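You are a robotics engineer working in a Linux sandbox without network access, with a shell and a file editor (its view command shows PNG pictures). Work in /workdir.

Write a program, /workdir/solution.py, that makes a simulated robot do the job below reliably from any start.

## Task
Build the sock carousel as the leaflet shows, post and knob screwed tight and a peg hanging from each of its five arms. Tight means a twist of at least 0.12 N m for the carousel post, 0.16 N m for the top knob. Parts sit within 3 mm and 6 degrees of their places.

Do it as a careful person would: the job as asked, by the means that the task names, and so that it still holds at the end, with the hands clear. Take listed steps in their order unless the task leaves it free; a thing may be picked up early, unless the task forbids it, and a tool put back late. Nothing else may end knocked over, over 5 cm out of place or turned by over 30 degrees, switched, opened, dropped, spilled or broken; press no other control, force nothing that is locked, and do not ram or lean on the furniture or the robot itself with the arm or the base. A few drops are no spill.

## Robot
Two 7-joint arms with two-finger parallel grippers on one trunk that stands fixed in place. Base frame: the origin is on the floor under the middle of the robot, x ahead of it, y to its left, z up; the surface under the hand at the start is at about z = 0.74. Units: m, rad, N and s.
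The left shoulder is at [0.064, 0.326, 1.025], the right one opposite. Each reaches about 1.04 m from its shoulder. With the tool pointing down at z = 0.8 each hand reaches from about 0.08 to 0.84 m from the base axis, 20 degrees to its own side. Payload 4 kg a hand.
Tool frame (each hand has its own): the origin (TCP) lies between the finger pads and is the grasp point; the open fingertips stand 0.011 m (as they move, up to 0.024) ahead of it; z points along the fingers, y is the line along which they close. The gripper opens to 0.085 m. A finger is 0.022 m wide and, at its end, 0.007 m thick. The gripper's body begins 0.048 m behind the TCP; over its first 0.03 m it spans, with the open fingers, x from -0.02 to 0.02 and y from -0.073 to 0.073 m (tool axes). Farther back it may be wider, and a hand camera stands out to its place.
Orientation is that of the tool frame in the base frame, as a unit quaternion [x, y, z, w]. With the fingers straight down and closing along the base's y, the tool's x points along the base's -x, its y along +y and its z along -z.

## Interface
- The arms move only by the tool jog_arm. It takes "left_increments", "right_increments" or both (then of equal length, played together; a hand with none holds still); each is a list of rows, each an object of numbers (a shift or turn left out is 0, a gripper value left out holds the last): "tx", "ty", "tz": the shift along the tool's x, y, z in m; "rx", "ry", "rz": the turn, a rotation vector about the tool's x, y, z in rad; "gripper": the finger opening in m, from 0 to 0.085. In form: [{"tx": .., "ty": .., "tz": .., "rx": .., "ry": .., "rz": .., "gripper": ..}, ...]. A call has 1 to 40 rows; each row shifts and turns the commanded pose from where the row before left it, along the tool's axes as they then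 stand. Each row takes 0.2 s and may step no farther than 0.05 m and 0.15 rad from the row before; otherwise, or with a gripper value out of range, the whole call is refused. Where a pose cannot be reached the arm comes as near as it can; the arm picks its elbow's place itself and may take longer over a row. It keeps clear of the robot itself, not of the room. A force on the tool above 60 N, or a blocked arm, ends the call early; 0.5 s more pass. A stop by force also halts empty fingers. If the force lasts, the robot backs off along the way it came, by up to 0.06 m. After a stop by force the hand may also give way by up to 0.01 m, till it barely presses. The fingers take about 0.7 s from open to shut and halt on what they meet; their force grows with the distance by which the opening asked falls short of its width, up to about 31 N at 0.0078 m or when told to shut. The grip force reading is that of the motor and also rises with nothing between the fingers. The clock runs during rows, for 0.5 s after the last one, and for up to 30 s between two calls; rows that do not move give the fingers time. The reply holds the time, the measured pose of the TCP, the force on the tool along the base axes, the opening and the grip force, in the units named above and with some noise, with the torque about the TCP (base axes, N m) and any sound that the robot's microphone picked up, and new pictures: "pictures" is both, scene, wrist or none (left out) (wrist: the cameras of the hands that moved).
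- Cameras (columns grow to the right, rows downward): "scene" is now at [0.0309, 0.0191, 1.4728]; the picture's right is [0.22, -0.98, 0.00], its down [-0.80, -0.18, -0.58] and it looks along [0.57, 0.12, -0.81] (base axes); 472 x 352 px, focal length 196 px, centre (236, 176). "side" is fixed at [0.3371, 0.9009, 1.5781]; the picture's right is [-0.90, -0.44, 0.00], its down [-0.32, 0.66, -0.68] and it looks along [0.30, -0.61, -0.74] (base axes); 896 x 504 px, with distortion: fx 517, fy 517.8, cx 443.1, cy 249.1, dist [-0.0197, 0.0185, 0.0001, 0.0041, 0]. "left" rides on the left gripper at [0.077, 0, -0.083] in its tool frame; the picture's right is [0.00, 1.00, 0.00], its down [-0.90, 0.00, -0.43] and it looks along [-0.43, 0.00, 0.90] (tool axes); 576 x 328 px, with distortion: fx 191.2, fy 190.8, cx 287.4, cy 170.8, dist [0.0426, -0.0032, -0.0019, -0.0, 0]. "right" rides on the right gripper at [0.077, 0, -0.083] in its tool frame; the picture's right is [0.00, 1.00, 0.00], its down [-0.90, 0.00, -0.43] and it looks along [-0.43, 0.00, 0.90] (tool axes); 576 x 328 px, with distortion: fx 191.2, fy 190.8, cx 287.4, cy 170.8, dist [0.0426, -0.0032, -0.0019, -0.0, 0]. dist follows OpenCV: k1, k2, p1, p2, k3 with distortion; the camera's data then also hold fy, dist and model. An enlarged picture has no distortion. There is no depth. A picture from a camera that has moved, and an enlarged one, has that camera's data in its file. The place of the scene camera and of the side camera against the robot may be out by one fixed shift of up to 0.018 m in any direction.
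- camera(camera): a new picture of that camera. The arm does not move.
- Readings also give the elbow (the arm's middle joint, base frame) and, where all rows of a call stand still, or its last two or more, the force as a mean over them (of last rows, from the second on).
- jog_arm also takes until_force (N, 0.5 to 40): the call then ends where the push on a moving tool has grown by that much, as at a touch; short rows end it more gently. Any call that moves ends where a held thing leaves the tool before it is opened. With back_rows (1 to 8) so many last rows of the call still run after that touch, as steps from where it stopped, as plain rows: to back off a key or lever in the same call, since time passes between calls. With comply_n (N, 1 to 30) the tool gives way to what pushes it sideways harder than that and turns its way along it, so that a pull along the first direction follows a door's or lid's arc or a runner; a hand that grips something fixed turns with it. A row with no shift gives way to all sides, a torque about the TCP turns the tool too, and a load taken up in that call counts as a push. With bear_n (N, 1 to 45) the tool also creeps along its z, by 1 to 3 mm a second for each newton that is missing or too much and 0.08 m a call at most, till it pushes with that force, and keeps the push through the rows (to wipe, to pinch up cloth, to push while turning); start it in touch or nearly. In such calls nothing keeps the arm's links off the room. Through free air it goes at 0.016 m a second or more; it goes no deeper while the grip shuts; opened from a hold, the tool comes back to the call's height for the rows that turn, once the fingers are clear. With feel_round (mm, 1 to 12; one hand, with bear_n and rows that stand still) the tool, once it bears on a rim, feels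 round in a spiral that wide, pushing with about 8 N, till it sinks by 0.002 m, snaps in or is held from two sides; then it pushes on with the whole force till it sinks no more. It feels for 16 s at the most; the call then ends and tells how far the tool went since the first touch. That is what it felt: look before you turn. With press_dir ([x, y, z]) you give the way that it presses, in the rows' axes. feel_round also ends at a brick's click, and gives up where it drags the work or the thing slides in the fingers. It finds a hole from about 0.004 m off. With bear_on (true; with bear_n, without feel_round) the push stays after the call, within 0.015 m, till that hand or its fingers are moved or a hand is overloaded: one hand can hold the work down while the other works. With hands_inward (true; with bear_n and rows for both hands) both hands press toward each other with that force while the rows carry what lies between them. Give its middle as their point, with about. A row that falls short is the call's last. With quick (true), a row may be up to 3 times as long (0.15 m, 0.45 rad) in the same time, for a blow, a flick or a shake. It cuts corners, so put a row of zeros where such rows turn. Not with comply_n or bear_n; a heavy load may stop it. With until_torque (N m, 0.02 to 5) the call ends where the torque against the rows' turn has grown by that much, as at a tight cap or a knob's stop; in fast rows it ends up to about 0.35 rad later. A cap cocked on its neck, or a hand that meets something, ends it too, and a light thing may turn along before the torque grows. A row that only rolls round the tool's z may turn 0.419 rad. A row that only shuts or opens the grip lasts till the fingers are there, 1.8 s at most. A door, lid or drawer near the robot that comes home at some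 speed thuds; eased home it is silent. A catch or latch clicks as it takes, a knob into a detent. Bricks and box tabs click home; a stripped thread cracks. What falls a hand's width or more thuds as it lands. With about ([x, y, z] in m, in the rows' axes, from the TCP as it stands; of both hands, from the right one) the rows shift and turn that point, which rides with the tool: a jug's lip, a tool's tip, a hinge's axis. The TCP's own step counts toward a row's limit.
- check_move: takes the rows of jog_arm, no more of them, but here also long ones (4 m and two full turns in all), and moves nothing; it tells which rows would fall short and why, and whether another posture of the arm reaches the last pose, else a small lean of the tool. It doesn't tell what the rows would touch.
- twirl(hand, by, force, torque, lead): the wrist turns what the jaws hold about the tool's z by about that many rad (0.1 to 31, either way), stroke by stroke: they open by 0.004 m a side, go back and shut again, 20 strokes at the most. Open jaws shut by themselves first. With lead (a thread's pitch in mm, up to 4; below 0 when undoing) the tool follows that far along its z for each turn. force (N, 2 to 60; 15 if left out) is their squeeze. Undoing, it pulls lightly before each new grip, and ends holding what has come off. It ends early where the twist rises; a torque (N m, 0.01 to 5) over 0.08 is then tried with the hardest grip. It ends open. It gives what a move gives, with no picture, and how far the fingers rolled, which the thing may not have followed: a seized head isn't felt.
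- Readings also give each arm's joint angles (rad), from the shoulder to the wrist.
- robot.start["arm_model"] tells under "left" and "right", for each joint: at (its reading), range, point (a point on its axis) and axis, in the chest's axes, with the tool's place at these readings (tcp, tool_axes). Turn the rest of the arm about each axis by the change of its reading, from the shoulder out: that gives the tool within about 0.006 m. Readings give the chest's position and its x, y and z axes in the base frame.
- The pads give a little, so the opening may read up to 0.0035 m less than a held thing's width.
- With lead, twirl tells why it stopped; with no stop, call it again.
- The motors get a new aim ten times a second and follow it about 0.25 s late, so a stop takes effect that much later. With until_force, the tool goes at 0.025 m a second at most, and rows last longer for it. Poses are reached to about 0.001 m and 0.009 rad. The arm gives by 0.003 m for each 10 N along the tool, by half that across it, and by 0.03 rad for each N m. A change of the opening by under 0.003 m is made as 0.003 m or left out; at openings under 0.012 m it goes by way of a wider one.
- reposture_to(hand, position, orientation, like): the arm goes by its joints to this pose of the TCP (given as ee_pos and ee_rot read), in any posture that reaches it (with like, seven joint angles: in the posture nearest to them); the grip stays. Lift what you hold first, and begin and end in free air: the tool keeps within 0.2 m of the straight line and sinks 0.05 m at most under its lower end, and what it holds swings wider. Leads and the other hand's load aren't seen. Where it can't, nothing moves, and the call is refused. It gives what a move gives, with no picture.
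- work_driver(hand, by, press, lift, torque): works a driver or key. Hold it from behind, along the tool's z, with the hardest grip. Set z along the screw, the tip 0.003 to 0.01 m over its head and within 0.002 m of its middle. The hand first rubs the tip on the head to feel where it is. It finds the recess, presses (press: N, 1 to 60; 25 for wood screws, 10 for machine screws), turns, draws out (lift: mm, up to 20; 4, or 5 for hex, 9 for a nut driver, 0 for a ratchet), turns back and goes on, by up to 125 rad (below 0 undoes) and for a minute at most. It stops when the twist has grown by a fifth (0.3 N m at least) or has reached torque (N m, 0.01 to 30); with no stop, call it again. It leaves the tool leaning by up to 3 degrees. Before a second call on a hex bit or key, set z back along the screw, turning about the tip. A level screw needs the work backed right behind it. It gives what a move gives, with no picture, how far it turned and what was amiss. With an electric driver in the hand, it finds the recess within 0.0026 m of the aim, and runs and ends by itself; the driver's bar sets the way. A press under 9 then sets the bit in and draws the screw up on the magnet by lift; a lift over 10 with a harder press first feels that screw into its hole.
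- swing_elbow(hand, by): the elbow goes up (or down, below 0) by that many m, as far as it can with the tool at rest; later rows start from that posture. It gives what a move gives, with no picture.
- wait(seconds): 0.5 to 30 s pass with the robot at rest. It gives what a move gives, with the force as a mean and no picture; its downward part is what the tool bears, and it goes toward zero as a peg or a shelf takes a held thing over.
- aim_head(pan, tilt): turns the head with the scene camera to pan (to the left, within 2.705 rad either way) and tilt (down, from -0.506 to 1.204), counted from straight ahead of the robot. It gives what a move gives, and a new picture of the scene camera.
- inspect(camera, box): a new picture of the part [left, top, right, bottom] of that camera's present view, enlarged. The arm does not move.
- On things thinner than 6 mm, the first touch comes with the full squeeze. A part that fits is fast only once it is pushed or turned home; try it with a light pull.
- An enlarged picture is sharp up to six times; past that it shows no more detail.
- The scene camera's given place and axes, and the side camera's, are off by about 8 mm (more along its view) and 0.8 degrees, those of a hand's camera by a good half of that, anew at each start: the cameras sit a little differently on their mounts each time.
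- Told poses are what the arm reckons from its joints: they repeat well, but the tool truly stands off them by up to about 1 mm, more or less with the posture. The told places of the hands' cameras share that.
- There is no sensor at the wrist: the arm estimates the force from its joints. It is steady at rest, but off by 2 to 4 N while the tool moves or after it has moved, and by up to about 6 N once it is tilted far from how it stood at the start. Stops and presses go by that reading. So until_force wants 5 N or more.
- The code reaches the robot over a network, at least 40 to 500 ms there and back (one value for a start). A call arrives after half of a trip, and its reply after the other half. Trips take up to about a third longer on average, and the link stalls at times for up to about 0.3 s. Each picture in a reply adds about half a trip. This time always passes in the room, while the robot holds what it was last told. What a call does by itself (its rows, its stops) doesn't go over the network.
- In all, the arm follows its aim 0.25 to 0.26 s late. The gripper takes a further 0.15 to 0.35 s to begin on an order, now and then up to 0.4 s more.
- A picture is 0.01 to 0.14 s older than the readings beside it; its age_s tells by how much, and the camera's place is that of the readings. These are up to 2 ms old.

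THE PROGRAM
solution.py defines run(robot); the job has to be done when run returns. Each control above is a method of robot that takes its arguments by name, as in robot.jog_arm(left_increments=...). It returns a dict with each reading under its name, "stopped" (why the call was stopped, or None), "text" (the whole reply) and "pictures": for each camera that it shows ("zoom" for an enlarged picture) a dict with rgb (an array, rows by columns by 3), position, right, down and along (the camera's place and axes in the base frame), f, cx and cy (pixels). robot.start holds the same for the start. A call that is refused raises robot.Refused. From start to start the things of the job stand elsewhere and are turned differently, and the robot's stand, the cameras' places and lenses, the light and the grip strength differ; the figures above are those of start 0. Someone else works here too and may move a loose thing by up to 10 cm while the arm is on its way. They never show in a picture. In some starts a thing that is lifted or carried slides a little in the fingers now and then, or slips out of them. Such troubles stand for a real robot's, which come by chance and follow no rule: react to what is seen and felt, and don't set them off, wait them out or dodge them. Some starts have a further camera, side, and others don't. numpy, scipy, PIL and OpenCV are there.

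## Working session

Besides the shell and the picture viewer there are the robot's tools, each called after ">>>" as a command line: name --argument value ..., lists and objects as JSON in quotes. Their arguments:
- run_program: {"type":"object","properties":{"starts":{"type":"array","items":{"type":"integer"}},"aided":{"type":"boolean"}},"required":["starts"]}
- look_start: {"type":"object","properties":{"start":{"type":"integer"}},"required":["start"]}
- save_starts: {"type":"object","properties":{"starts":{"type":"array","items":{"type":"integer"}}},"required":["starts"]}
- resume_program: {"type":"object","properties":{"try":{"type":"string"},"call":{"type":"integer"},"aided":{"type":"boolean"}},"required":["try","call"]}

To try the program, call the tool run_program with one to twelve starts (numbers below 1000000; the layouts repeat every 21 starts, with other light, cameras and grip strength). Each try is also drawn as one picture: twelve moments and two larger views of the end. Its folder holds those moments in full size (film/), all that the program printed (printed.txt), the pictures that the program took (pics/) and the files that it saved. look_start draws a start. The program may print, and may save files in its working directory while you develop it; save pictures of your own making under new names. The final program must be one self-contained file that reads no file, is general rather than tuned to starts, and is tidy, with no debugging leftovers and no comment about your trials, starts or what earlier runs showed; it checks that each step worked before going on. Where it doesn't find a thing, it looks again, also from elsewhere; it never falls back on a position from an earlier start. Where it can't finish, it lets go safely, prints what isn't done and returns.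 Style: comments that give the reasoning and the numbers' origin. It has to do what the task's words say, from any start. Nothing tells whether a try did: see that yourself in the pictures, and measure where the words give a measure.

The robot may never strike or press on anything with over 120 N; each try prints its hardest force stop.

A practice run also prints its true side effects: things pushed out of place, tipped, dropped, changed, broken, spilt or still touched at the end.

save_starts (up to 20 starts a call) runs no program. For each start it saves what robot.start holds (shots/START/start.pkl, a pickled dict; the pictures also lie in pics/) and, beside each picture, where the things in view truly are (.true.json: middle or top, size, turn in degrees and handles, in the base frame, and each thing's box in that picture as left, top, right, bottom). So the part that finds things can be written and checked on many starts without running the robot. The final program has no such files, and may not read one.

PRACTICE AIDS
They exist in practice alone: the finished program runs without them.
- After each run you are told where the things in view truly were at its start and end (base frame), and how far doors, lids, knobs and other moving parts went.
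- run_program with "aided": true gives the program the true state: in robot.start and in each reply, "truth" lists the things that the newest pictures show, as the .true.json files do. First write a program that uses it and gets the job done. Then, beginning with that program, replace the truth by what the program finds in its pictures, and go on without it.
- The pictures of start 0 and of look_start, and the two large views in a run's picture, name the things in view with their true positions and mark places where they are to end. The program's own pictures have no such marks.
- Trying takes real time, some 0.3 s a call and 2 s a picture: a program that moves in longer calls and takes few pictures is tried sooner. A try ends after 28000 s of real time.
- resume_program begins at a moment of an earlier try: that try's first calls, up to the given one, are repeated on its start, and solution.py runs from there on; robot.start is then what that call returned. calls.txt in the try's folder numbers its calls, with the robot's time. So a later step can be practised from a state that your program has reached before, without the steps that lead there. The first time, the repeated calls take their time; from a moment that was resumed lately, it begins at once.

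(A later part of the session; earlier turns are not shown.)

```bash
cd /workdir; cat dev.py; sed -n 60,135p src/30_vision.py; grep -n "def circle_marks" -A8 src/10_geometry.py; ./brief.sh 028_start36 170 | tail -50
```

```text
from tools import *
import time,sys
exec(''.join(open(f).read() for f in sorted(glob.glob('/workdir/src/*.py'))))
np.set_printoptions(precision=2,suppress=True,linewidth=200)
KINDS = {k.name: k for k in list(globals().values()) if isinstance(k, Kind) and k is not HEM}
def load_things(ds): return [Thing(KINDS[n], Pose(*p), r, s) for n, p, r, s in ds]
class FH: pass
def world_of(st):
    w=World();w.stand,w.loose,w.built=[load_things(st[k]) for k in('stand','loose','built')];w.tumbled={KINDS[n] for n in st['tumbled']};return w
def last_state(run):
    f=f'{run}/end.pkl'
    return pickle.load(open(f,'rb')) if os.path.exists(f) else pickle.load(open(sorted(glob.glob(run+'/v*.pkl'))[-1],'rb'))['state']
def getview(f,final=True):
    d=pickle.load(open(f,'rb'));h=FH();h.name=d['hand'];h.pose=Pose(*d['pose']);h.opening=d['opening']
    st=(last_state(os.path.dirname(f)) if final else d['state'])['hands'][h.name];h.mount=Pose(*st['mount']);h.lens=Pose(*st['lens'])
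    ld=load_things(d['state']['hands'][h.name]['load']);h.load=ld[0] if ld else None;h.held=h.load and Thing(h.load.kind,h.pose@h.load.pose)
    pic=dict(d['pic'],rgb=cv2.imdecode(d['png'],1));v=View(pic,h);v.rgb=pic['rgb'];v.world=world_of(d['state']);v.truth=d['truth'];v.pic=pic;v.state=d['state'];return v
def V(run,n):
    if not os.path.exists(run): run='runs/'+run
    return getview(f'{run}/v{n:04d}.pkl')
def overlay(v,things,s=1.5,hiders=(),colours=None):
    im=cv2.resize(v.rgb,None,fx=s,fy=s,interpolation=cv2.INTER_CUBIC);c=v.camera
    for k,t in enumerate(things):
        P,T=v.edges(t.shape,t.pose,[h for h in hiders if h is not t])
        for u in (c.project(t.pose(P))+0.5)*s-0.5: cv2.circle(im,tuple(np.round(u*8).astype(int).tolist()),6,colours[k] if colours else (255,0,255),-1,cv2.LINE_AA,3)
    return im
class _R: pass
def resume(f):
    d=pickle.load(open(f,'rb'));r=_R()
    for p in d["pictures"].values(): p["rgb"]=np.zeros((328,576,3))
    r.start={**d['readings'],'arm_model':d['arm_model'],'pictures':d['pictures']}
    j=Builder(r);st=d['state'];j.world=j.planner.world=world_of(st)
    for h in j.hands:
        x=st["hands"][h.name]; h.lens,h.mount=Pose(*x["lens"]),Pose(*x["mount"]); h.load=(load_things(x["load"]) or [None])[0]; h.load_width=x.get("width",0)
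    return j

    def cropped(self, low, high):
        return Camera(self.pose, self.f, self.centre - low, tuple(np.subtract(high, low)[::-1]))

    def silhouette(self, solids, holes, pose):
        """What these solids cover in the picture. With holes None, their bores count as covered too."""
        def filled(*outlines):
            image = np.zeros(np.multiply(self.size, 2), np.uint8)
            for points in outlines:
                uv = np.clip(2 * self.project(pose(points)) + 0.5, -1e5, 1e5)
                cv2.fillConvexPoly(image, cv2.convexHull(np.round(uv * 8).astype(np.int32)), 1, shift=3)
            return image

        bored = [s for s in solids if holes is not None and getattr(s, "bore", 0)]
        image = filled(*[s.hull for s in solids if s not in bored])
        for s in bored:
            through = [filled(circle_marks(centre, s.bore)[0]) for centre, _ in s.rims]
            image |= filled(s.hull) & ~(through[0] & through[1])
        if holes:
            eye = pose.inv()(self.pose.p)
            image &= ~filled(*[points for points, facing in holes if (eye - points[0]) @ facing > 0])
        return cv2.resize(image.astype(np.float32), self.size[::-1], interpolation=cv2.INTER_AREA)


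class View:
    """An enlarged, and so undistorted, picture of a hand's camera."""

    def __init__(self, picture, hand):
        self.hand, self.f, self.centre = hand, picture["f"], (picture["cx"], picture["cy"])
        # The picture's axes are given more finely than the tool's quaternion.
        self.tool = Pose(hand.pose.p, picture_pose(picture).R @ hand.mount.R.T)
        self.front = gripper_shapes(round(hand.opening / MM))[0]
        self.held = [hand.held] if hand.load else []
        # In logarithms a colour cast or a change of exposure is a mere offset.
        self.log = cv2.GaussianBlur(np.log(picture["rgb"].astype(np.float32) + 15), (0, 0), 0.7)

    @property
    def camera(self):
        return Camera(self.tool @ self.hand.lens, self.f, self.centre, self.log.shape[:2])

    def edges(self, shape, pose, hiders=()):
        """The model's edge points and directions (in its own frame) that this picture can show."""
        camera = self.camera
        P, T = shape.contours(pose.inv()(camera.pose.p))
        seen = camera.shows(camera.project(pose(P)))
        for other, where in [(self.front, self.tool)] + [(t.shape, t.pose) for t in hiders]:
            if seen.any():
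                margin = 0.3 * MM if other is self.front else -0.3 * MM
                seen[seen] = ~other.hides((where.inv() @ pose)(P[seen]), where.inv()(camera.pose.p), margin)
        return P[seen], T[seen]

    def hidden(self, thing, behind):
        """Whether a good part of a thing lies behind another."""
        back = behind.pose.inv()
        return behind.shape.hides(back(thing.skin), back(self.camera.pose.p), 0).mean() > 0.3

    def shows_bore(self, point):
        """Whether a level face is plainly darker at this point than round it, even where a shadow lies across."""
        inner, outer = [sample(self.log, self.camera.project(circle_marks(point, radius)[0])[None]).mean(axis=2)
                        for radius in (2.5 * MM, 9 * MM)]
        # The knob's bore is darker than its face by 0.8 or more.
        return np.median(inner) < np.percentile(outer, 20) - 0.4

    def seek_edges(self, P, T, reach):
        """For world points on model edges: pixels, edge normals, pixels to the picture's edge, its strength."""
        camera = self.camera
        uv = camera.project(P)
        along = unit(camera.project(P + 1e-4 * T) - uv)
        normal = along[:, ::-1] * [1, -1]
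        t = np.arange(-reach - 2, reach + 2.01, 0.5)
        profile = np.mean([sample(self.log, (uv + k * along)[:, None] + t[:, None] * normal[:, None])
                           for k in (-2, -1, 0, 1, 2)], axis=0)
        g = np.linalg.norm(ndimage.gaussian_filter1d(profile, 1.4, axis=1, order=1), axis=2) * 2
        peak = (g[:, 1:-1] >= g[:, 2:]) & (g[:, 1:-1] >= g[:, :-2]) & (np.abs(t[1:-1]) <= reach)
        # A near edge is preferred to a strong one.
        merit = peak * np.sqrt(g[:, 1:-1]) * np.exp(-0.5 * (t[1:-1] / (0.6 * reach)) ** 2)
78:def circle_marks(centre, radius, n=None):
79-    n = n or int(np.clip(2 * np.pi * radius / (2 * MM), 24, 90))
80-    a = np.arange(n) * 2 * np.pi / n
81-    out = np.column_stack([np.cos(a), np.sin(a), 0 * a])
82-    return centre + radius * out, np.cross(UP, out)
83-
84-
85-class Round:
86-    """A cylinder or cone about an upright axis through (x, 0), bored or not. Sizes in mm.
[ 863.3 #194] TROUBLE the hub has slipped
[ 949.6 #215] TROUBLE the hub looks different from every side
[1023.2 #232] TROUBLE the hub looks different from every side
[1057.7 #243] CP moved hub
[1081.5 #252] CP moved hub
[1105.4 #261] CP moved hub
[1129.2 #270] CP moved hub
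[1153.2 #279] CP moved hub
[1177.2 #288] CP moved hub
[1201.3 #297] CP moved hub
[1225.3 #306] CP moved hub
[1249.3 #315] CP moved hub
[1273.2 #324] CP moved hub
[1297.1 #333] CP moved hub
[1321.3 #342] CP moved hub
[1378.4 #359] CP moved hub
[1402.5 #368] CP moved hub
[1426.7 #377] CP moved hub
[1450.6 #386] CP moved hub
[1475.0 #395] CP moved hub
[1499.1 #404] CP moved hub
[1523.1 #413] CP moved hub
[1547.5 #422] CP moved hub
[1571.7 #431] CP moved hub
[1628.9 #448] CP moved hub
[1652.8 #457] CP moved hub
[1677.0 #466] CP moved hub
[1701.2 #475] CP moved hub
[1725.1 #484] CP moved hub
[1749.0 #493] CP moved hub
[1773.0 #502] CP moved hub
[1797.0 #511] CP moved hub
[1821.2 #520] CP moved hub
[1845.2 #529] CP moved hub
[1869.5 #538] CP moved hub
[1893.6 #547] CP moved hub
[1917.8 #556] CP moved hub
[1942.0 #565] CP moved hub
[1966.0 #574] CP moved hub
[1989.8 #583] CP moved hub
[2014.1 #592] CP moved hub
[2038.4 #601] CP moved hub
[2062.5 #610] CP moved hub
[2121.3 #625] TROUBLE the hub looks different from every side
[2153.4 #636] CP moved hub
[2177.4 #645] CP moved hub
[2201.7 #654] CP moved hub
[2225.8 #663] CP moved hub
[2250.0 #672] CP moved hub
[2256.0 #673] NOTE Not mounted: hub, arm, arm, arm, arm, arm, disc, knob, peg, peg, peg, peg, peg.
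```

>>> run_program --starts '[112,113,114,115,116,117,118,119,120,121,122,123]'

```text
start 112: the program ran to its end; ended at 1536 s after 514 calls; force stops 0; side effects: none; picture: runs/029_start112/film.png
truly, at the start (base frame, m): iron foot middle [0.653, -0.043, 0.761], turned -88.0 degrees; carousel hub middle [0.485, 0.031, 0.752], turned 117.0 degrees; carousel arm middle [0.464, 0.16, 0.747], turned 103.0 degrees; hanging peg middle [0.445, -0.076, 0.749], turned 10.0 degrees; carousel arm middle [0.623, 0.258, 0.759], turned 95.0 degrees; hanging peg middle [0.503, -0.303, 0.749], turned -172.0 degrees; carousel arm middle [0.663, 0.261, 0.759], turned 95.0 degrees; hanging peg middle [0.902, -0.326, 0.749], turned 6.0 degrees; carousel arm middle [0.815, 0.095, 0.747], turned -99.0 degrees; hanging peg middle [0.484, -0.189, 0.749], turned -117.0 degrees; carousel arm middle [0.579, 0.132, 0.747], turned -175.0 degrees; hanging peg middle [0.821, -0.002, 0.749], turned 1.0 degrees; locking disc middle [0.514, -0.086, 0.745], turned 52.0 degrees; carousel post middle [0.692, -0.424, 0.755], turned 162.0 degrees; top knob middle [0.75, 0.125, 0.752], turned 3.0 degrees; arm rest middle [0.664, 0.249, 0.751], turned -85.0 degrees
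truly, at the end (base frame, m): iron foot middle [0.648, -0.045, 0.761], turned -87.0 degrees; carousel hub middle [0.647, -0.045, 0.906], turned 97.0 degrees; carousel arm middle [0.614, -0.107, 0.915], turned -119.0 degrees; hanging peg middle [0.592, -0.146, 0.908], turned -180.0 degrees; carousel arm middle [0.696, -0.096, 0.915], turned -47.0 degrees; hanging peg middle [0.633, 0.07, 0.908], turned 10.0 degrees; carousel arm middle [0.638, 0.023, 0.915], turned 97.0 degrees; hanging peg middle [0.752, 0.004, 0.908], turned 25.0 degrees; carousel arm middle [0.71, -0.015, 0.915], turned 26.0 degrees; hanging peg middle [0.534, -0.024, 0.908], turned -13.0 degrees; carousel arm middle [0.579, -0.033, 0.915], turned 170.0 degrees; hanging peg middle [0.728, -0.128, 0.909], turned 19.0 degrees; locking disc middle [0.648, -0.045, 0.935], turned -107.0 degrees; carousel post middle [0.648, -0.045, 0.86], turned 125.0 degrees; top knob middle [0.648, -0.045, 0.952], turned 49.0 degrees; peg rack middle [0.7, -0.305, 0.771], turned -90.0 degrees
Setback: the arm has slipped.
Setback: the knob has slid too far in the fingers.
The carousel is built.

start 113: the program ran to its end; ended at 1374 s after 447 calls; force stops 0; side effects: none; picture: runs/029_start113/film.png
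truly, at the start (base frame, m): iron foot middle [0.668, 0.104, 0.761], turned -85.0 degrees; carousel hub middle [0.642, 0.266, 0.752], turned 58.0 degrees; carousel arm middle [0.505, 0.167, 0.747], turned -112.0 degrees; hanging peg middle [0.606, -0.031, 0.749], turned 5.0 degrees; carousel arm middle [0.655, 0.381, 0.759], turned 99.0 degrees; hanging peg middle [0.651, -0.285, 0.749], turned 128.0 degrees; carousel arm middle [0.682, 0.477, 0.747], turned -1.0 degrees; hanging peg middle [0.537, -0.173, 0.749], turned -29.0 degrees; carousel arm middle [0.846, 0.08, 0.747], turned -104.0 degrees; hanging peg middle [0.855, -0.159, 0.749], turned -174.0 degrees; carousel arm middle [0.433, 0.306, 0.747], turned 83.0 degrees; hanging peg middle [0.676, -0.041, 0.749], turned -25.0 degrees; locking disc middle [0.433, 0.008, 0.745], turned 45.0 degrees; carousel post middle [0.87, 0.212, 0.755], turned -24.0 degrees; top knob middle [0.546, -0.005, 0.752], turned -176.0 degrees; arm rest middle [0.697, 0.375, 0.751], turned -81.0 degrees
truly, at the end (base frame, m): iron foot middle [0.668, 0.104, 0.761], turned -85.0 degrees; carousel hub middle [0.668, 0.104, 0.906], turned 59.0 degrees; carousel arm middle [0.704, 0.164, 0.913], turned 59.0 degrees; hanging peg middle [0.606, -0.031, 0.749], turned 5.0 degrees; carousel arm middle [0.622, 0.157, 0.913], turned 131.0 degrees; hanging peg middle [0.651, -0.285, 0.749], turned 128.0 degrees; carousel arm middle [0.453, -0.135, 0.799], turned -68.0 degrees; hanging peg middle [0.537, -0.173, 0.749], turned -29.0 degrees; carousel arm middle [0.604, 0.076, 0.913], turned -157.0 degrees; hanging peg middle [0.855, -0.159, 0.749], turned -174.0 degrees; carousel arm middle [0.674, 0.035, 0.913], turned -85.0 degrees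; hanging peg middle [0.676, -0.041, 0.749], turned -25.0 degrees; locking disc middle [0.433, 0.008, 0.745], turned 45.0 degrees; carousel post middle [0.668, 0.104, 0.86], turned -25.0 degrees; top knob middle [0.52, 0.0, 0.752], turned -171.0 degrees
Setback: the arm has slipped.
Setback: no arm can be taken as it lies.
Setback: no arm can be taken as it lies.
Setback: the hub is not where it was.
Setback: the hub is not where it was.
Setback: the hub is not where it was.
Setback: the hub is not where it was.
Setback: the hub is not where it was.
Setback: the hub is not where it was.
Giving up.
Not mounted: arm, disc, knob, peg, peg, peg, peg, peg.

start 114: the program ran to its end; ended at 1823 s after 598 calls; force stops 0; side effects: none; picture: runs/029_start114/film.png
truly, at the start (base frame, m): iron foot middle [0.586, 0.165, 0.761], turned 170.0 degrees; carousel hub middle [0.365, 0.273, 0.752], turned -60.0 degrees; carousel arm middle [0.773, 0.388, 0.747], turned 97.0 degrees; hanging peg middle [0.446, -0.277, 0.749], turned -41.0 degrees; carousel arm middle [0.615, 0.435, 0.747], turned 6.0 degrees; hanging peg middle [0.462, -0.153, 0.749], turned -126.0 degrees; carousel arm middle [0.746, 0.064, 0.747], turned 91.0 degrees; hanging peg middle [0.854, -0.015, 0.749], turned 128.0 degrees; carousel arm middle [0.671, 0.336, 0.759], turned 94.0 degrees; hanging peg middle [0.482, -0.071, 0.749], turned -103.0 degrees; carousel arm middle [0.712, 0.339, 0.759], turned 94.0 degrees; hanging peg middle [0.798, -0.126, 0.749], turned 109.0 degrees; locking disc middle [0.422, 0.05, 0.745], turned 85.0 degrees; carousel post middle [0.705, -0.302, 0.755], turned 34.0 degrees; top knob middle [0.771, 0.25, 0.752], turned -155.0 degrees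; arm rest middle [0.631, 0.321, 0.751], turned -86.0 degrees
truly, at the end (base frame, m): iron foot middle [0.585, 0.161, 0.761], turned 172.0 degrees; carousel hub middle [0.585, 0.161, 0.906], turned -11.0 degrees; carousel arm middle [0.592, 0.091, 0.915], turned -85.0 degrees; hanging peg middle [0.51, 0.248, 0.908], turned 132.0 degrees; carousel arm middle [0.538, 0.213, 0.915], turned 132.0 degrees; hanging peg middle [0.597, 0.045, 0.908], turned 126.0 degrees; carousel arm middle [0.62, 0.222, 0.915], turned 61.0 degrees; hanging peg middle [0.641, 0.261, 0.909], turned 124.0 degrees; carousel arm middle [0.654, 0.147, 0.915], turned -12.0 degrees; hanging peg middle [0.698, 0.136, 0.908], turned 143.0 degrees; carousel arm middle [0.522, 0.132, 0.915], turned -155.0 degrees; hanging peg middle [0.48, 0.113, 0.909], turned 87.0 degrees; locking disc middle [0.585, 0.16, 0.935], turned -93.0 degrees; carousel post middle [0.585, 0.161, 0.86], turned -128.0 degrees; top knob middle [0.585, 0.161, 0.952], turned -49.0 degrees; arm rest middle [0.631, 0.321, 0.751], turned -86.0 degrees
Setback: the post has slipped.
Setback: the fingers did not get round the hub.
Setback: the arm has slipped.
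Setback: no arm can be taken as it lies.
Setback: no arm can be taken as it lies.
Setback: no arm can be taken as it lies.
Setback: the arm has slipped.
Setback: the peg has slipped.
The carousel is built.

start 115: the program ran to its end; ended at 1842 s after 550 calls; force stops 0; side effects: none; picture: runs/029_start115/film.png
truly, at the start (base frame, m): iron foot middle [0.66, 0.01, 0.761], turned -90.0 degrees; carousel hub middle [0.636, 0.175, 0.752], turned 97.0 degrees; carousel arm middle [0.598, 0.324, 0.759], turned 98.0 degrees; hanging peg middle [0.508, -0.169, 0.749], turned 175.0 degrees; carousel arm middle [0.376, 0.126, 0.747], turned 21.0 degrees; hanging peg middle [0.514, -0.015, 0.749], turned -153.0 degrees; carousel arm middle [0.679, 0.336, 0.759], turned 98.0 degrees; hanging peg middle [0.805, -0.037, 0.749], turned 87.0 degrees; carousel arm middle [0.498, 0.109, 0.747], turned -90.0 degrees; hanging peg middle [0.582, -0.141, 0.749], turned -18.0 degrees; carousel arm middle [0.766, 0.202, 0.747], turned 137.0 degrees; hanging peg middle [0.762, -0.322, 0.749], turned 67.0 degrees; locking disc middle [0.884, 0.08, 0.745], turned 146.0 degrees; carousel post middle [0.642, -0.099, 0.755], turned -36.0 degrees; top knob middle [0.675, -0.172, 0.752], turned 93.0 degrees; peg rack middle [0.7, -0.255, 0.771], turned -90.0 degrees
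truly, at the end (base frame, m): iron foot middle [0.639, 0.022, 0.761], turned -90.0 degrees; carousel hub middle [0.639, 0.021, 0.906], turned 103.0 degrees; carousel arm middle [0.691, -0.025, 0.915], turned -42.0 degrees; hanging peg middle [0.612, 0.134, 0.908], turned 42.0 degrees; carousel arm middle [0.699, 0.058, 0.915], turned 31.0 degrees; hanging peg middle [0.725, -0.056, 0.908], turned 170.0 degrees; carousel arm middle [0.612, -0.043, 0.915], turned -113.0 degrees; hanging peg middle [0.523, 0.03, 0.908], turned 111.0 degrees; carousel arm middle [0.623, 0.09, 0.915], turned 103.0 degrees; hanging peg middle [0.595, -0.086, 0.909], turned -175.0 degrees; carousel arm middle [0.569, 0.027, 0.915], turned 175.0 degrees; hanging peg middle [0.738, 0.082, 0.909], turned 27.0 degrees; locking disc middle [0.639, 0.021, 0.935], turned 69.0 degrees; carousel post middle [0.639, 0.022, 0.86], turned -121.0 degrees; top knob middle [0.639, 0.022, 0.952], turned -97.0 degrees
Setback: the fingers did not get round the arm.
The carousel is built.

start 116: the program ran to its end; ended at 1469 s after 456 calls; force stops 0; side effects: none; picture: runs/029_start116/film.png
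truly, at the start (base frame, m): iron foot middle [0.558, 0.146, 0.761], turned -87.0 degrees; carousel hub middle [0.398, 0.469, 0.752], turned -65.0 degrees; carousel arm middle [0.72, 0.151, 0.747], turned -81.0 degrees; hanging peg middle [0.516, -0.105, 0.78], turned -90.0 degrees; carousel arm middle [0.519, 0.402, 0.759], turned 85.0 degrees; hanging peg middle [0.398, -0.167, 0.749], turned 58.0 degrees; carousel arm middle [0.383, 0.102, 0.747], turned -102.0 degrees; hanging peg middle [0.6, -0.105, 0.78], turned -90.0 degrees; carousel arm middle [0.6, 0.395, 0.759], turned 85.0 degrees; hanging peg middle [0.408, -0.005, 0.749], turned -104.0 degrees; carousel arm middle [0.641, 0.391, 0.759], turned 85.0 degrees; hanging peg middle [0.542, -0.17, 0.749], turned 73.0 degrees; locking disc middle [0.559, -0.022, 0.745], turned -101.0 degrees; carousel post middle [0.793, -0.029, 0.755], turned 36.0 degrees; top knob middle [0.821, 0.145, 0.752], turned 62.0 degrees; peg rack middle [0.6, -0.105, 0.771], turned -90.0 degrees
truly, at the end (base frame, m): iron foot middle [0.558, 0.146, 0.761], turned -87.0 degrees; carousel hub middle [0.558, 0.146, 0.906], turned -14.0 degrees; carousel arm middle [0.562, 0.076, 0.915], turned -86.0 degrees; hanging peg middle [0.566, 0.031, 0.908], turned 179.0 degrees; carousel arm middle [0.625, 0.128, 0.915], turned -16.0 degrees; hanging peg middle [0.619, 0.244, 0.908], turned 107.0 degrees; carousel arm middle [0.493, 0.12, 0.915], turned -158.0 degrees; hanging peg middle [0.45, 0.104, 0.909], turned -9.0 degrees; carousel arm middle [0.513, 0.2, 0.915], turned 130.0 degrees; hanging peg middle [0.484, 0.233, 0.909], turned -172.0 degrees; carousel arm middle [0.595, 0.206, 0.915], turned 58.0 degrees; hanging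 peg middle [0.67, 0.114, 0.908], turned 158.0 degrees; locking disc middle [0.559, 0.146, 0.935], turned 180.0 degrees; carousel post middle [0.558, 0.146, 0.86], turned -89.0 degrees; top knob middle [0.558, 0.146, 0.952], turned -14.0 degrees; arm rest middle [0.558, 0.386, 0.751], turned -95.0 degrees
Setback: the knob has slipped.
Setback: no knob can be taken as it lies.
Setback: the peg has slipped.
The carousel is built.

start 117: the program ran to its end; ended at 2072 s after 622 calls; force stops 0; side effects: none; picture: runs/029_start117/film.png
truly, at the start (base frame, m): iron foot middle [0.562, 0.068, 0.761], turned -94.0 degrees; carousel hub middle [0.385, 0.035, 0.752], turned 167.0 degrees; carousel arm middle [0.28, 0.261, 0.747], turned 136.0 degrees; hanging peg middle [0.78, -0.084, 0.749], turned 68.0 degrees; carousel arm middle [0.623, 0.39, 0.759], turned 64.0 degrees; hanging peg middle [0.333, -0.18, 0.749], turned 153.0 degrees; carousel arm middle [0.433, 0.274, 0.747], turned 124.0 degrees; hanging peg middle [0.54, -0.087, 0.749], turned 22.0 degrees; carousel arm middle [0.697, 0.354, 0.759], turned 64.0 degrees; hanging peg middle [0.624, -0.29, 0.749], turned 160.0 degrees; carousel arm middle [0.753, 0.035, 0.747], turned -90.0 degrees; hanging peg middle [0.551, -0.342, 0.749], turned -131.0 degrees; locking disc middle [0.39, -0.07, 0.745], turned 132.0 degrees; carousel post middle [0.785, -0.216, 0.755], turned -142.0 degrees; top knob middle [0.709, 0.247, 0.752], turned 163.0 degrees; peg rack middle [0.6, -0.205, 0.771], turned -90.0 degrees
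truly, at the end (base frame, m): iron foot middle [0.562, 0.068, 0.761], turned -94.0 degrees; carousel hub middle [0.561, 0.068, 0.906], turned 174.0 degrees; carousel arm middle [0.613, 0.021, 0.915], turned -43.0 degrees; hanging peg middle [0.447, 0.076, 0.908], turned -175.0 degrees; carousel arm middle [0.533, 0.004, 0.915], turned -114.0 degrees; hanging peg middle [0.662, 0.126, 0.909], turned 0.0 degrees; carousel arm middle [0.491, 0.074, 0.915], turned 175.0 degrees; hanging peg middle [0.513, -0.038, 0.908], turned 75.0 degrees; carousel arm middle [0.545, 0.136, 0.915], turned 104.0 degrees; hanging peg middle [0.647, -0.01, 0.908], turned 167.0 degrees; carousel arm middle [0.622, 0.103, 0.915], turned 30.0 degrees; hanging peg middle [0.533, 0.18, 0.908], turned 95.0 degrees; locking disc middle [0.562, 0.068, 0.935], turned 114.0 degrees; carousel post middle [0.562, 0.068, 0.86], turned -153.0 degrees; top knob middle [0.562, 0.068, 0.952], turned 146.0 degrees; arm rest middle [0.655, 0.361, 0.751], turned -116.0 degrees
Setback: the post has slipped.
Setback: the arm has slipped.
Setback: the arm has slipped.
Setback: no arm can be taken as it lies.
Setback: no arm can be taken as it lies.
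Setback: the arm looks different from every side.
Setback: the disc has slipped.
Setback: the peg has slipped.
The carousel is built.

start 118: the program ran to its end; ended at 1490 s after 484 calls; force stops 0; side effects: none; picture: runs/029_start118/film.png
truly, at the start (base frame, m): iron foot middle [0.56, 0.01, 0.761], turned -90.0 degrees; carousel hub middle [0.702, -0.05, 0.752], turned -19.0 degrees; carousel arm middle [0.424, 0.23, 0.747], turned 2.0 degrees; hanging peg middle [0.407, 0.009, 0.749], turned -46.0 degrees; carousel arm middle [0.524, 0.148, 0.747], turned 164.0 degrees; hanging peg middle [0.717, -0.342, 0.749], turned 25.0 degrees; carousel arm middle [0.381, 0.092, 0.747], turned -148.0 degrees; hanging peg middle [0.532, -0.119, 0.749], turned -87.0 degrees; carousel arm middle [0.42, 0.378, 0.747], turned 7.0 degrees; hanging peg middle [0.416, -0.342, 0.749], turned -85.0 degrees; carousel arm middle [0.67, 0.325, 0.759], turned 95.0 degrees; hanging peg middle [0.517, -0.183, 0.749], turned -102.0 degrees; locking disc middle [0.376, -0.201, 0.745], turned -122.0 degrees; carousel post middle [0.768, -0.167, 0.755], turned -154.0 degrees; top knob middle [0.319, 0.259, 0.752], turned 95.0 degrees; peg rack middle [0.6, -0.255, 0.771], turned -90.0 degrees
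truly, at the end (base frame, m): iron foot middle [0.56, 0.01, 0.761], turned -90.0 degrees; carousel hub middle [0.559, 0.01, 0.906], turned -63.0 degrees; carousel arm middle [0.591, -0.052, 0.915], turned -63.0 degrees; hanging peg middle [0.672, 0.028, 0.908], turned 126.0 degrees; carousel arm middle [0.511, -0.04, 0.915], turned -134.0 degrees; hanging peg middle [0.613, -0.091, 0.909], turned 146.0 degrees; carousel arm middle [0.497, 0.043, 0.915], turned 153.0 degrees; hanging peg middle [0.577, 0.125, 0.908], turned 52.0 degrees; carousel arm middle [0.57, 0.08, 0.915], turned 81.0 degrees; hanging peg middle [0.478, -0.071, 0.908], turned -165.0 degrees; carousel arm middle [0.628, 0.022, 0.915], turned 9.0 degrees; hanging peg middle [0.458, 0.065, 0.908], turned -27.0 degrees; locking disc middle [0.56, 0.01, 0.935], turned 132.0 degrees; carousel post middle [0.56, 0.01, 0.86], turned -84.0 degrees; top knob middle [0.56, 0.01, 0.952], turned 170.0 degrees; peg rack middle [0.6, -0.255, 0.771], turned -90.0 degrees
The carousel is built.

start 119: the program ran to its end; ended at 1241 s after 415 calls; force stops 0; side effects: none; picture: runs/029_start119/film.png
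truly, at the start (base frame, m): iron foot middle [0.56, -0.026, 0.761], turned -92.0 degrees; carousel hub middle [0.694, 0.049, 0.752], turned 98.0 degrees; carousel arm middle [0.502, 0.245, 0.759], turned 109.0 degrees; hanging peg middle [0.385, -0.364, 0.749], turned -143.0 degrees; carousel arm middle [0.355, 0.15, 0.747], turned 100.0 degrees; hanging peg middle [0.82, -0.222, 0.749], turned 130.0 degrees; carousel arm middle [0.361, -0.088, 0.747], turned 147.0 degrees; hanging peg middle [0.819, -0.136, 0.749], turned -95.0 degrees; carousel arm middle [0.566, 0.139, 0.747], turned -163.0 degrees; hanging peg middle [0.768, -0.031, 0.749], turned -90.0 degrees; carousel arm middle [0.658, 0.298, 0.759], turned 109.0 degrees; hanging peg middle [0.53, -0.23, 0.749], turned -110.0 degrees; locking disc middle [0.423, -0.179, 0.745], turned 75.0 degrees; carousel post middle [0.491, -0.368, 0.755], turned -134.0 degrees; top knob middle [0.684, -0.092, 0.752], turned -1.0 degrees; peg rack middle [0.6, -0.305, 0.771], turned -90.0 degrees
truly, at the end (base frame, m): iron foot middle [0.56, -0.026, 0.761], turned -92.0 degrees; carousel hub middle [0.561, -0.027, 0.906], turned 157.0 degrees; carousel arm middle [0.569, 0.043, 0.915], turned 83.0 degrees; hanging peg middle [0.673, -0.004, 0.909], turned 159.0 degrees; carousel arm middle [0.629, -0.013, 0.915], turned 12.0 degrees; hanging peg middle [0.62, -0.124, 0.908], turned 151.0 degrees; carousel arm middle [0.515, -0.079, 0.915], turned -131.0 degrees; hanging peg middle [0.485, -0.114, 0.909], turned -161.0 degrees; carousel arm middle [0.597, -0.086, 0.915], turned -58.0 degrees; hanging peg middle [0.574, 0.087, 0.908], turned -153.0 degrees; carousel arm middle [0.497, 0.001, 0.915], turned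 156.0 degrees; hanging peg middle [0.454, 0.019, 0.908], turned 125.0 degrees; locking disc middle [0.56, -0.026, 0.935], turned 100.0 degrees; carousel post middle [0.56, -0.026, 0.86], turned -163.0 degrees; top knob middle [0.56, -0.026, 0.952], turned 108.0 degrees; peg rack middle [0.6, -0.305, 0.771], turned -90.0 degrees
The carousel is built.

start 120: the program ran to its end; ended at 9313 s after 2339 calls; force stops 0; side effects: none; picture: runs/029_start120/film.png
truly, at the start (base frame, m): iron foot middle [0.507, -0.122, 0.761], turned -93.0 degrees; carousel hub middle [0.349, 0.048, 0.752], turned -105.0 degrees; carousel arm middle [0.68, -0.168, 0.747], turned -128.0 degrees; hanging peg middle [0.808, -0.236, 0.749], turned -45.0 degrees; carousel arm middle [0.437, 0.123, 0.747], turned -83.0 degrees; hanging peg middle [0.376, -0.384, 0.749], turned 57.0 degrees; carousel arm middle [0.563, 0.267, 0.747], turned -38.0 degrees; hanging peg middle [0.576, -0.501, 0.749], turned 40.0 degrees; carousel arm middle [0.627, 0.041, 0.747], turned -160.0 degrees; hanging peg middle [0.562, -0.303, 0.749], turned -166.0 degrees; carousel arm middle [0.69, 0.155, 0.759], turned 89.0 degrees; hanging peg middle [0.768, -0.416, 0.749], turned -2.0 degrees; locking disc middle [0.674, -0.054, 0.745], turned -112.0 degrees; carousel post middle [0.315, -0.236, 0.755], turned 16.0 degrees; top knob middle [0.734, 0.046, 0.752], turned -66.0 degrees; arm rest middle [0.608, 0.144, 0.751], turned -91.0 degrees
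truly, at the end (base frame, m): iron foot middle [0.507, -0.122, 0.761], turned -93.0 degrees; carousel hub middle [0.349, 0.048, 0.752], turned -105.0 degrees; carousel arm middle [0.361, 0.261, 0.747], turned 180.0 degrees; hanging peg middle [0.808, -0.236, 0.749], turned -45.0 degrees; carousel arm middle [0.437, 0.123, 0.747], turned -83.0 degrees; hanging peg middle [0.376, -0.384, 0.749], turned 57.0 degrees; carousel arm middle [0.609, 0.457, 0.75], turned -13.0 degrees; hanging peg middle [0.576, -0.501, 0.749], turned 40.0 degrees; carousel arm middle [0.669, 0.005, 0.75], turned -91.0 degrees; hanging peg middle [0.56, 0.101, 0.749], turned 0.0 degrees; carousel arm middle [0.695, 0.176, 0.759], turned 70.0 degrees; hanging peg middle [0.361, -0.28, 0.749], turned 179.0 degrees; locking disc middle [0.662, 0.342, 0.745], turned -88.0 degrees; carousel post middle [0.563, -0.091, 0.768], turned -69.0 degrees; top knob middle [0.734, 0.046, 0.752], turned -66.0 degrees; peg rack middle [0.6, -0.405, 0.771], turned -90.0 degrees
Setback: the fingers did not get round the post.
Setback: the post has slipped.
Setback: no post can be taken as it lies.
Setback: no post can be taken as it lies.
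Setback: no post can be taken as it lies.
Setback: no post can be taken as it lies.
Setback: no post can be taken as it lies.
Setback: no post can be taken as it lies.
Setback: no post can be taken as it lies.
Setback: no post can be taken as it lies.
Setback: no post can be taken as it lies.
Setback: no post can be taken as it lies.
Setback: no post can be taken as it lies.
Setback: no post can be taken as it lies.
Setback: no post can be taken as it lies.
Setback: no loose post is to be found.
Setback: no post can be taken as it lies.
Setback: no post can be taken as it lies.
Setback: no post can be taken as it lies.
Setback: no post can be taken as it lies.
Setback: no post can be taken as it lies.
Setback: no post can be taken as it lies.
Setback: no post can be taken as it lies.
Setback: no post can be taken as it lies.
Setback: no post can be taken as it lies.
Setback: no post can be taken as it lies.
Giving up.
Not mounted: post, hub, arm, arm, arm, arm, arm, disc, knob, peg, peg, peg, peg, peg.

start 121: the program ran to its end; ended at 1562 s after 496 calls; force stops 0; side effects: none; picture: runs/029_start121/film.png
truly, at the start (base frame, m): iron foot middle [0.6, 0.061, 0.761], turned -85.0 degrees; carousel hub middle [0.424, 0.221, 0.752], turned 38.0 degrees; carousel arm middle [0.645, 0.454, 0.747], turned -24.0 degrees; hanging peg middle [0.46, 0.099, 0.749], turned -29.0 degrees; carousel arm middle [0.556, 0.19, 0.747], turned -15.0 degrees; hanging peg middle [0.407, -0.295, 0.749], turned 149.0 degrees; carousel arm middle [0.645, 0.319, 0.759], turned 95.0 degrees; hanging peg middle [0.755, 0.01, 0.749], turned 46.0 degrees; carousel arm middle [0.685, 0.323, 0.759], turned 95.0 degrees; hanging peg middle [0.411, -0.128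, 0.749], turned -168.0 degrees; carousel arm middle [0.451, 0.341, 0.747], turned -165.0 degrees; hanging peg middle [0.727, 0.171, 0.749], turned 124.0 degrees; locking disc middle [0.555, -0.09, 0.745], turned 50.0 degrees; carousel post middle [0.833, -0.234, 0.755], turned -103.0 degrees; top knob middle [0.872, 0.102, 0.752], turned -63.0 degrees; peg rack middle [0.65, -0.205, 0.771], turned -90.0 degrees
truly, at the end (base frame, m): iron foot middle [0.559, 0.045, 0.761], turned -86.0 degrees; carousel hub middle [0.558, 0.045, 0.906], turned 127.0 degrees; carousel arm middle [0.597, 0.103, 0.915], turned 56.0 degrees; hanging peg middle [0.488, 0.138, 0.908], turned 132.0 degrees; carousel arm middle [0.625, 0.023, 0.915], turned -18.0 degrees; hanging peg middle [0.668, 0.009, 0.909], turned 12.0 degrees; carousel arm middle [0.492, 0.023, 0.915], turned -162.0 degrees; hanging peg middle [0.559, -0.072, 0.908], turned -180.0 degrees; carousel arm middle [0.516, 0.101, 0.915], turned 127.0 degrees; hanging peg middle [0.448, 0.01, 0.908], turned 48.0 degrees; carousel arm middle [0.559, -0.025, 0.915], turned -89.0 degrees; hanging peg middle [0.624, 0.142, 0.908], turned 54.0 degrees; locking disc middle [0.559, 0.045, 0.935], turned 165.0 degrees; carousel post middle [0.559, 0.045, 0.86], turned -55.0 degrees; top knob middle [0.559, 0.045, 0.952], turned -141.0 degrees; arm rest middle [0.646, 0.307, 0.751], turned -85.0 degrees
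Setback: no post can be taken as it lies.
Setback: no post can be taken as it lies.
The carousel is built.

start 122: the program ran to its end; ended at 1727 s after 613 calls; force stops 0; side effects: none; picture: runs/029_start122/film.png
truly, at the start (base frame, m): iron foot middle [0.598, 0.026, 0.761], turned -85.0 degrees; carousel hub middle [0.751, 0.143, 0.752], turned 164.0 degrees; carousel arm middle [0.554, 0.4, 0.747], turned -20.0 degrees; hanging peg middle [0.652, -0.115, 0.749], turned -33.0 degrees; carousel arm middle [0.468, 0.071, 0.747], turned 105.0 degrees; hanging peg middle [0.617, -0.383, 0.749], turned 146.0 degrees; carousel arm middle [0.666, 0.29, 0.759], turned 69.0 degrees; hanging peg middle [0.445, -0.153, 0.749], turned 118.0 degrees; carousel arm middle [0.395, 0.285, 0.747], turned -91.0 degrees; hanging peg middle [0.449, -0.228, 0.749], turned 96.0 degrees; carousel arm middle [0.72, -0.009, 0.747], turned -89.0 degrees; hanging peg middle [0.838, -0.282, 0.749], turned -20.0 degrees; locking disc middle [0.492, -0.344, 0.745], turned 150.0 degrees; carousel post middle [0.556, -0.161, 0.755], turned 126.0 degrees; top knob middle [0.797, -0.009, 0.752], turned -154.0 degrees; peg rack middle [0.65, -0.255, 0.771], turned -90.0 degrees
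truly, at the end (base frame, m): iron foot middle [0.598, 0.026, 0.761], turned -85.0 degrees; carousel hub middle [0.597, 0.026, 0.906], turned 90.0 degrees; carousel arm middle [0.664, 0.047, 0.915], turned 18.0 degrees; hanging peg middle [0.487, 0.061, 0.908], turned 19.0 degrees; carousel arm middle [0.638, -0.031, 0.915], turned -54.0 degrees; hanging peg middle [0.531, -0.069, 0.908], turned -156.0 degrees; carousel arm middle [0.597, 0.096, 0.915], turned 91.0 degrees; hanging peg middle [0.706, 0.061, 0.909], turned 18.0 degrees; carousel arm middle [0.531, 0.048, 0.915], turned 162.0 degrees; hanging peg middle [0.594, 0.141, 0.908], turned 89.0 degrees; carousel arm middle [0.556, -0.031, 0.915], turned -126.0 degrees; hanging peg middle [0.665, -0.069, 0.908], turned 96.0 degrees; locking disc middle [0.598, 0.025, 0.935], turned 73.0 degrees; carousel post middle [0.598, 0.026, 0.86], turned 93.0 degrees; top knob middle [0.598, 0.026, 0.952], turned 102.0 degrees; peg rack middle [0.65, -0.255, 0.771], turned -90.0 degrees
Setback: the arm has slid too far in the fingers.
Setback: the arm has slipped.
Setback: the disc has slipped.
Setback: the peg does not go into its seat.
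Setback: the peg has slipped.
Setback: the peg has slipped.
The carousel is built.

start 123: the program ran to its end; ended at 1582 s after 478 calls; force stops 0; side effects: none; picture: runs/029_start123/film.png
truly, at the start (base frame, m): iron foot middle [0.555, -0.086, 0.761], turned -92.0 degrees; carousel hub middle [0.384, -0.111, 0.752], turned 88.0 degrees; carousel arm middle [0.574, 0.056, 0.747], turned 153.0 degrees; hanging peg middle [0.496, -0.448, 0.749], turned -91.0 degrees; carousel arm middle [0.38, 0.274, 0.747], turned 19.0 degrees; hanging peg middle [0.8, -0.366, 0.749], turned 121.0 degrees; carousel arm middle [0.392, 0.087, 0.747], turned -74.0 degrees; hanging peg middle [0.59, -0.251, 0.749], turned 141.0 degrees; carousel arm middle [0.623, 0.181, 0.759], turned 88.0 degrees; hanging peg middle [0.565, -0.441, 0.749], turned 93.0 degrees; carousel arm middle [0.71, 0.049, 0.747], turned 75.0 degrees; hanging peg middle [0.791, -0.059, 0.749], turned 28.0 degrees; locking disc middle [0.512, -0.261, 0.745], turned -154.0 degrees; carousel post middle [0.787, -0.245, 0.755], turned 26.0 degrees; top knob middle [0.677, -0.08, 0.752], turned -159.0 degrees; peg rack middle [0.6, -0.355, 0.771], turned -90.0 degrees
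truly, at the end (base frame, m): iron foot middle [0.556, -0.085, 0.761], turned -93.0 degrees; carousel hub middle [0.556, -0.085, 0.906], turned 98.0 degrees; carousel arm middle [0.543, -0.017, 0.915], turned 101.0 degrees; hanging peg middle [0.658, -0.032, 0.909], turned 176.0 degrees; carousel arm middle [0.521, -0.146, 0.915], turned -121.0 degrees; hanging peg middle [0.498, -0.184, 0.909], turned 60.0 degrees; carousel arm middle [0.602, -0.137, 0.915], turned -49.0 degrees; hanging peg middle [0.442, -0.066, 0.909], turned -166.0 degrees; carousel arm middle [0.618, -0.054, 0.915], turned 27.0 degrees; hanging peg middle [0.634, -0.171, 0.908], turned 130.0 degrees; carousel arm middle [0.487, -0.073, 0.915], turned 170.0 degrees; hanging peg middle [0.533, 0.029, 0.909], turned 62.0 degrees; locking disc middle [0.555, -0.085, 0.935], turned 11.0 degrees; carousel post middle [0.556, -0.085, 0.86], turned -148.0 degrees; top knob middle [0.556, -0.085, 0.952], turned 31.0 degrees; peg rack middle [0.6, -0.355, 0.771], turned -90.0 degrees
The carousel is built.
```

View /workdir/runs/029_start113/film.png

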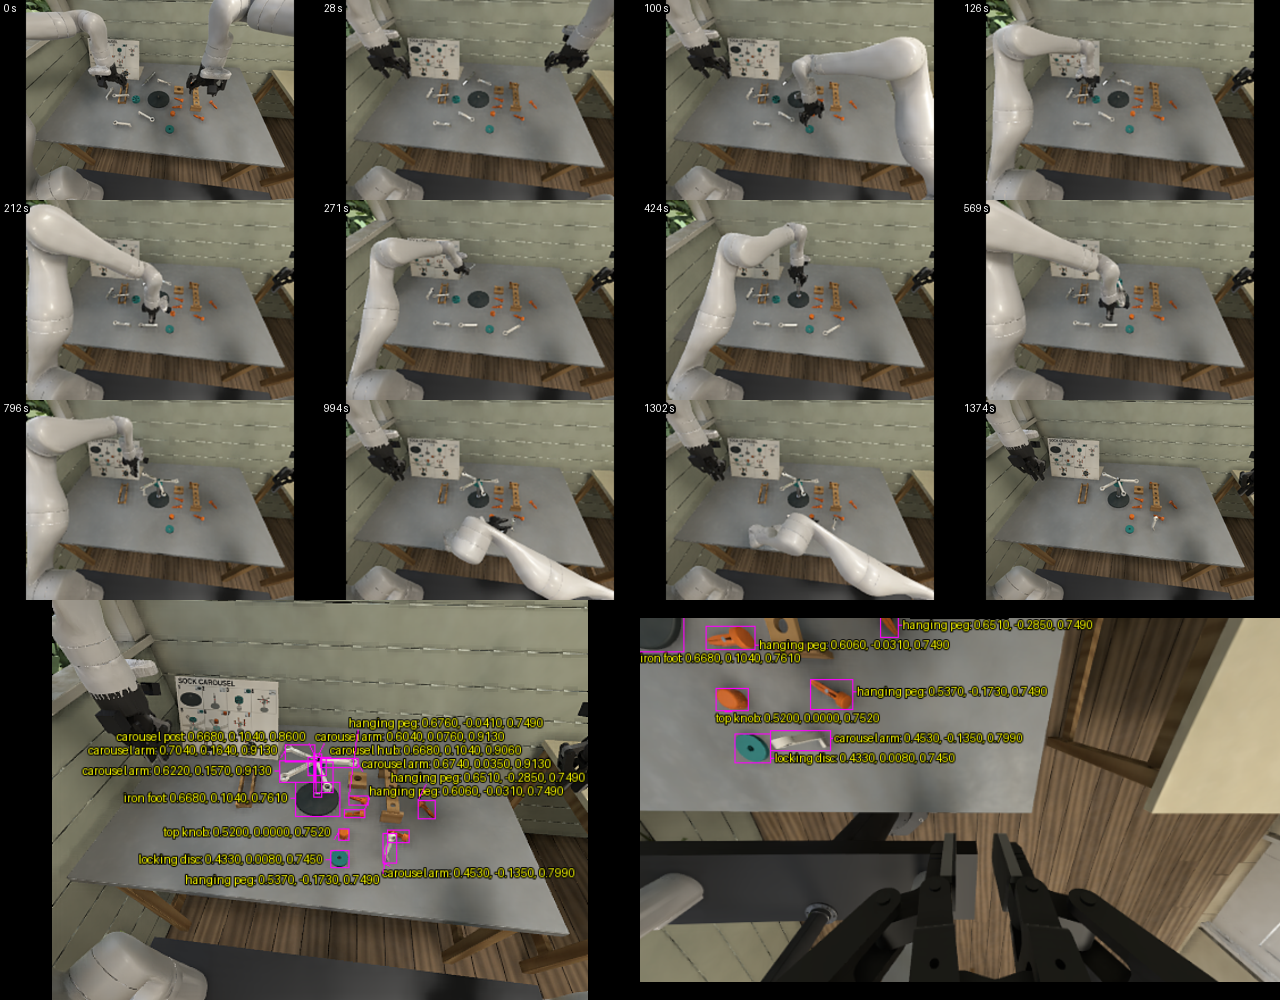

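```bash
cd /workdir; cp solution.py solution_029.py; rm -rf src_029; cp -r src src_029; cat pics.py; sed -n '255,447p' runs/029_start113/calls.txt | cut -c1-150 | grep -n "" | awk -F: '{print $2 $3 $4}' | grep -v "jog_arm" | head -150
```

```text
import sys,glob,cv2,numpy as np
run='runs/'+sys.argv[1]; ims=[]
S=int(sys.argv[2])
calls=[int(l.split()[0]) for l in open(run+'/calls.txt') if 'inspect' in l]
fs=sorted(glob.glob(run+'/pics/*_zoom.png'),key=lambda x:int(x.split('/')[-1].split('_')[0]))
m=dict(zip(calls,fs)); print(len(calls),len(fs))
for n in sys.argv[3:]:
    im=cv2.imread(m[int(n)]); im=cv2.resize(im,(S,int(S*im.shape[0]/im.shape[1])),interpolation=cv2.INTER_AREA)
    c=im; cv2.putText(c,n,(5,20),0,0.6,(0,255,255),2); ims.append(c)
cols=min(len(ims),1500//S)
while len(ims)%cols: ims.append(0*ims[0])
cv2.imwrite('v/a.png',np.vstack([np.hstack(ims[i:i+cols]) for i in range(0,len(ims),cols)]))
255 708.3 s reposture_to
257 714.0 s wait
258 716.1 s reposture_to
259 716.2 s inspect
260 722.9 s reposture_to
261 722.9 s inspect
262 756.0 s reposture_to
263 756.0 s inspect
264 761.9 s reposture_to
265 762.0 s inspect
266 795.9 s reposture_to
267 796.0 s inspect
269 804.2 s reposture_to
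270 809.0 s reposture_to
273 823.8 s reposture_to
274 824.8 s reposture_to
275 824.9 s inspect
276 828.9 s reposture_to
277 829.0 s inspect
279 848.0 s reposture_to
280 849.9 s reposture_to
281 849.9 s inspect
282 853.0 s reposture_to
286 862.6 s reposture_to
287 865.7 s reposture_to
289 878.9 s reposture_to
290 879.0 s inspect
292 881.2 s reposture_to
296 891.7 s reposture_to
297 894.4 s reposture_to
298 897.0 s reposture_to
300 904.8 s reposture_to
301 907.8 s reposture_to
302 907.8 s inspect
303 914.9 s reposture_to
307 924.4 s reposture_to
308 932.5 s reposture_to
309 932.5 s inspect
310 932.6 s inspect
312 943.0 s reposture_to
313 946.9 s reposture_to
317 958.6 s wait
318 961.9 s reposture_to
319 967.3 s reposture_to
320 967.4 s inspect
321 973.3 s reposture_to
322 973.3 s inspect
324 982.6 s reposture_to
325 985.7 s reposture_to
326 985.7 s inspect
327 992.3 s reposture_to
328 993.7 s reposture_to
332 1003.5 s reposture_to
333 1011.6 s reposture_to
334 1011.7 s inspect
335 1011.7 s inspect
337 1022.2 s reposture_to
338 1026.1 s reposture_to
342 1037.9 s wait
343 1041.3 s reposture_to
344 1046.6 s reposture_to
345 1046.7 s inspect
346 1052.8 s reposture_to
347 1052.9 s inspect
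349 1057.8 s reposture_to
350 1065.7 s reposture_to
351 1065.8 s inspect
352 1072.5 s reposture_to
356 1082.0 s reposture_to
357 1090.2 s reposture_to
358 1090.2 s inspect
359 1090.3 s inspect
361 1100.9 s reposture_to
362 1104.6 s reposture_to
366 1116.5 s wait
367 1119.7 s reposture_to
368 1125.2 s reposture_to
369 1125.2 s inspect
370 1131.4 s reposture_to
371 1131.5 s inspect
373 1136.1 s reposture_to
374 1143.9 s reposture_to
375 1144.0 s inspect
376 1151.0 s reposture_to
380 1160.9 s reposture_to
381 1169.2 s reposture_to
382 1169.3 s inspect
383 1169.4 s inspect
385 1180.1 s reposture_to
386 1183.7 s reposture_to
390 1195.3 s wait
391 1198.6 s reposture_to
392 1204.1 s reposture_to
393 1204.1 s inspect
394 1210.4 s reposture_to
395 1210.4 s inspect
397 1215.0 s reposture_to
398 1222.8 s reposture_to
399 1222.9 s inspect
400 1229.0 s reposture_to
401 1230.4 s reposture_to
405 1240.2 s reposture_to
406 1248.4 s reposture_to
407 1248.5 s inspect
408 1248.5 s inspect
410 1259.1 s reposture_to
411 1262.8 s reposture_to
415 1274.2 s wait
416 1277.4 s reposture_to
417 1282.8 s reposture_to
418 1282.8 s inspect
419 1289.1 s reposture_to
420 1289.1 s inspect
422 1294.2 s reposture_to
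423 1302.0 s reposture_to
424 1302.0 s inspect
425 1309.7 s reposture_to
429 1318.8 s reposture_to
430 1323.0 s reposture_to
431 1327.2 s reposture_to
432 1333.2 s reposture_to
433 1333.3 s inspect
434 1333.4 s inspect
436 1344.1 s reposture_to
437 1347.7 s reposture_to
441 1359.5 s wait
442 1362.7 s reposture_to
443 1368.3 s reposture_to
444 1368.3 s inspect
445 1374.3 s reposture_to
```

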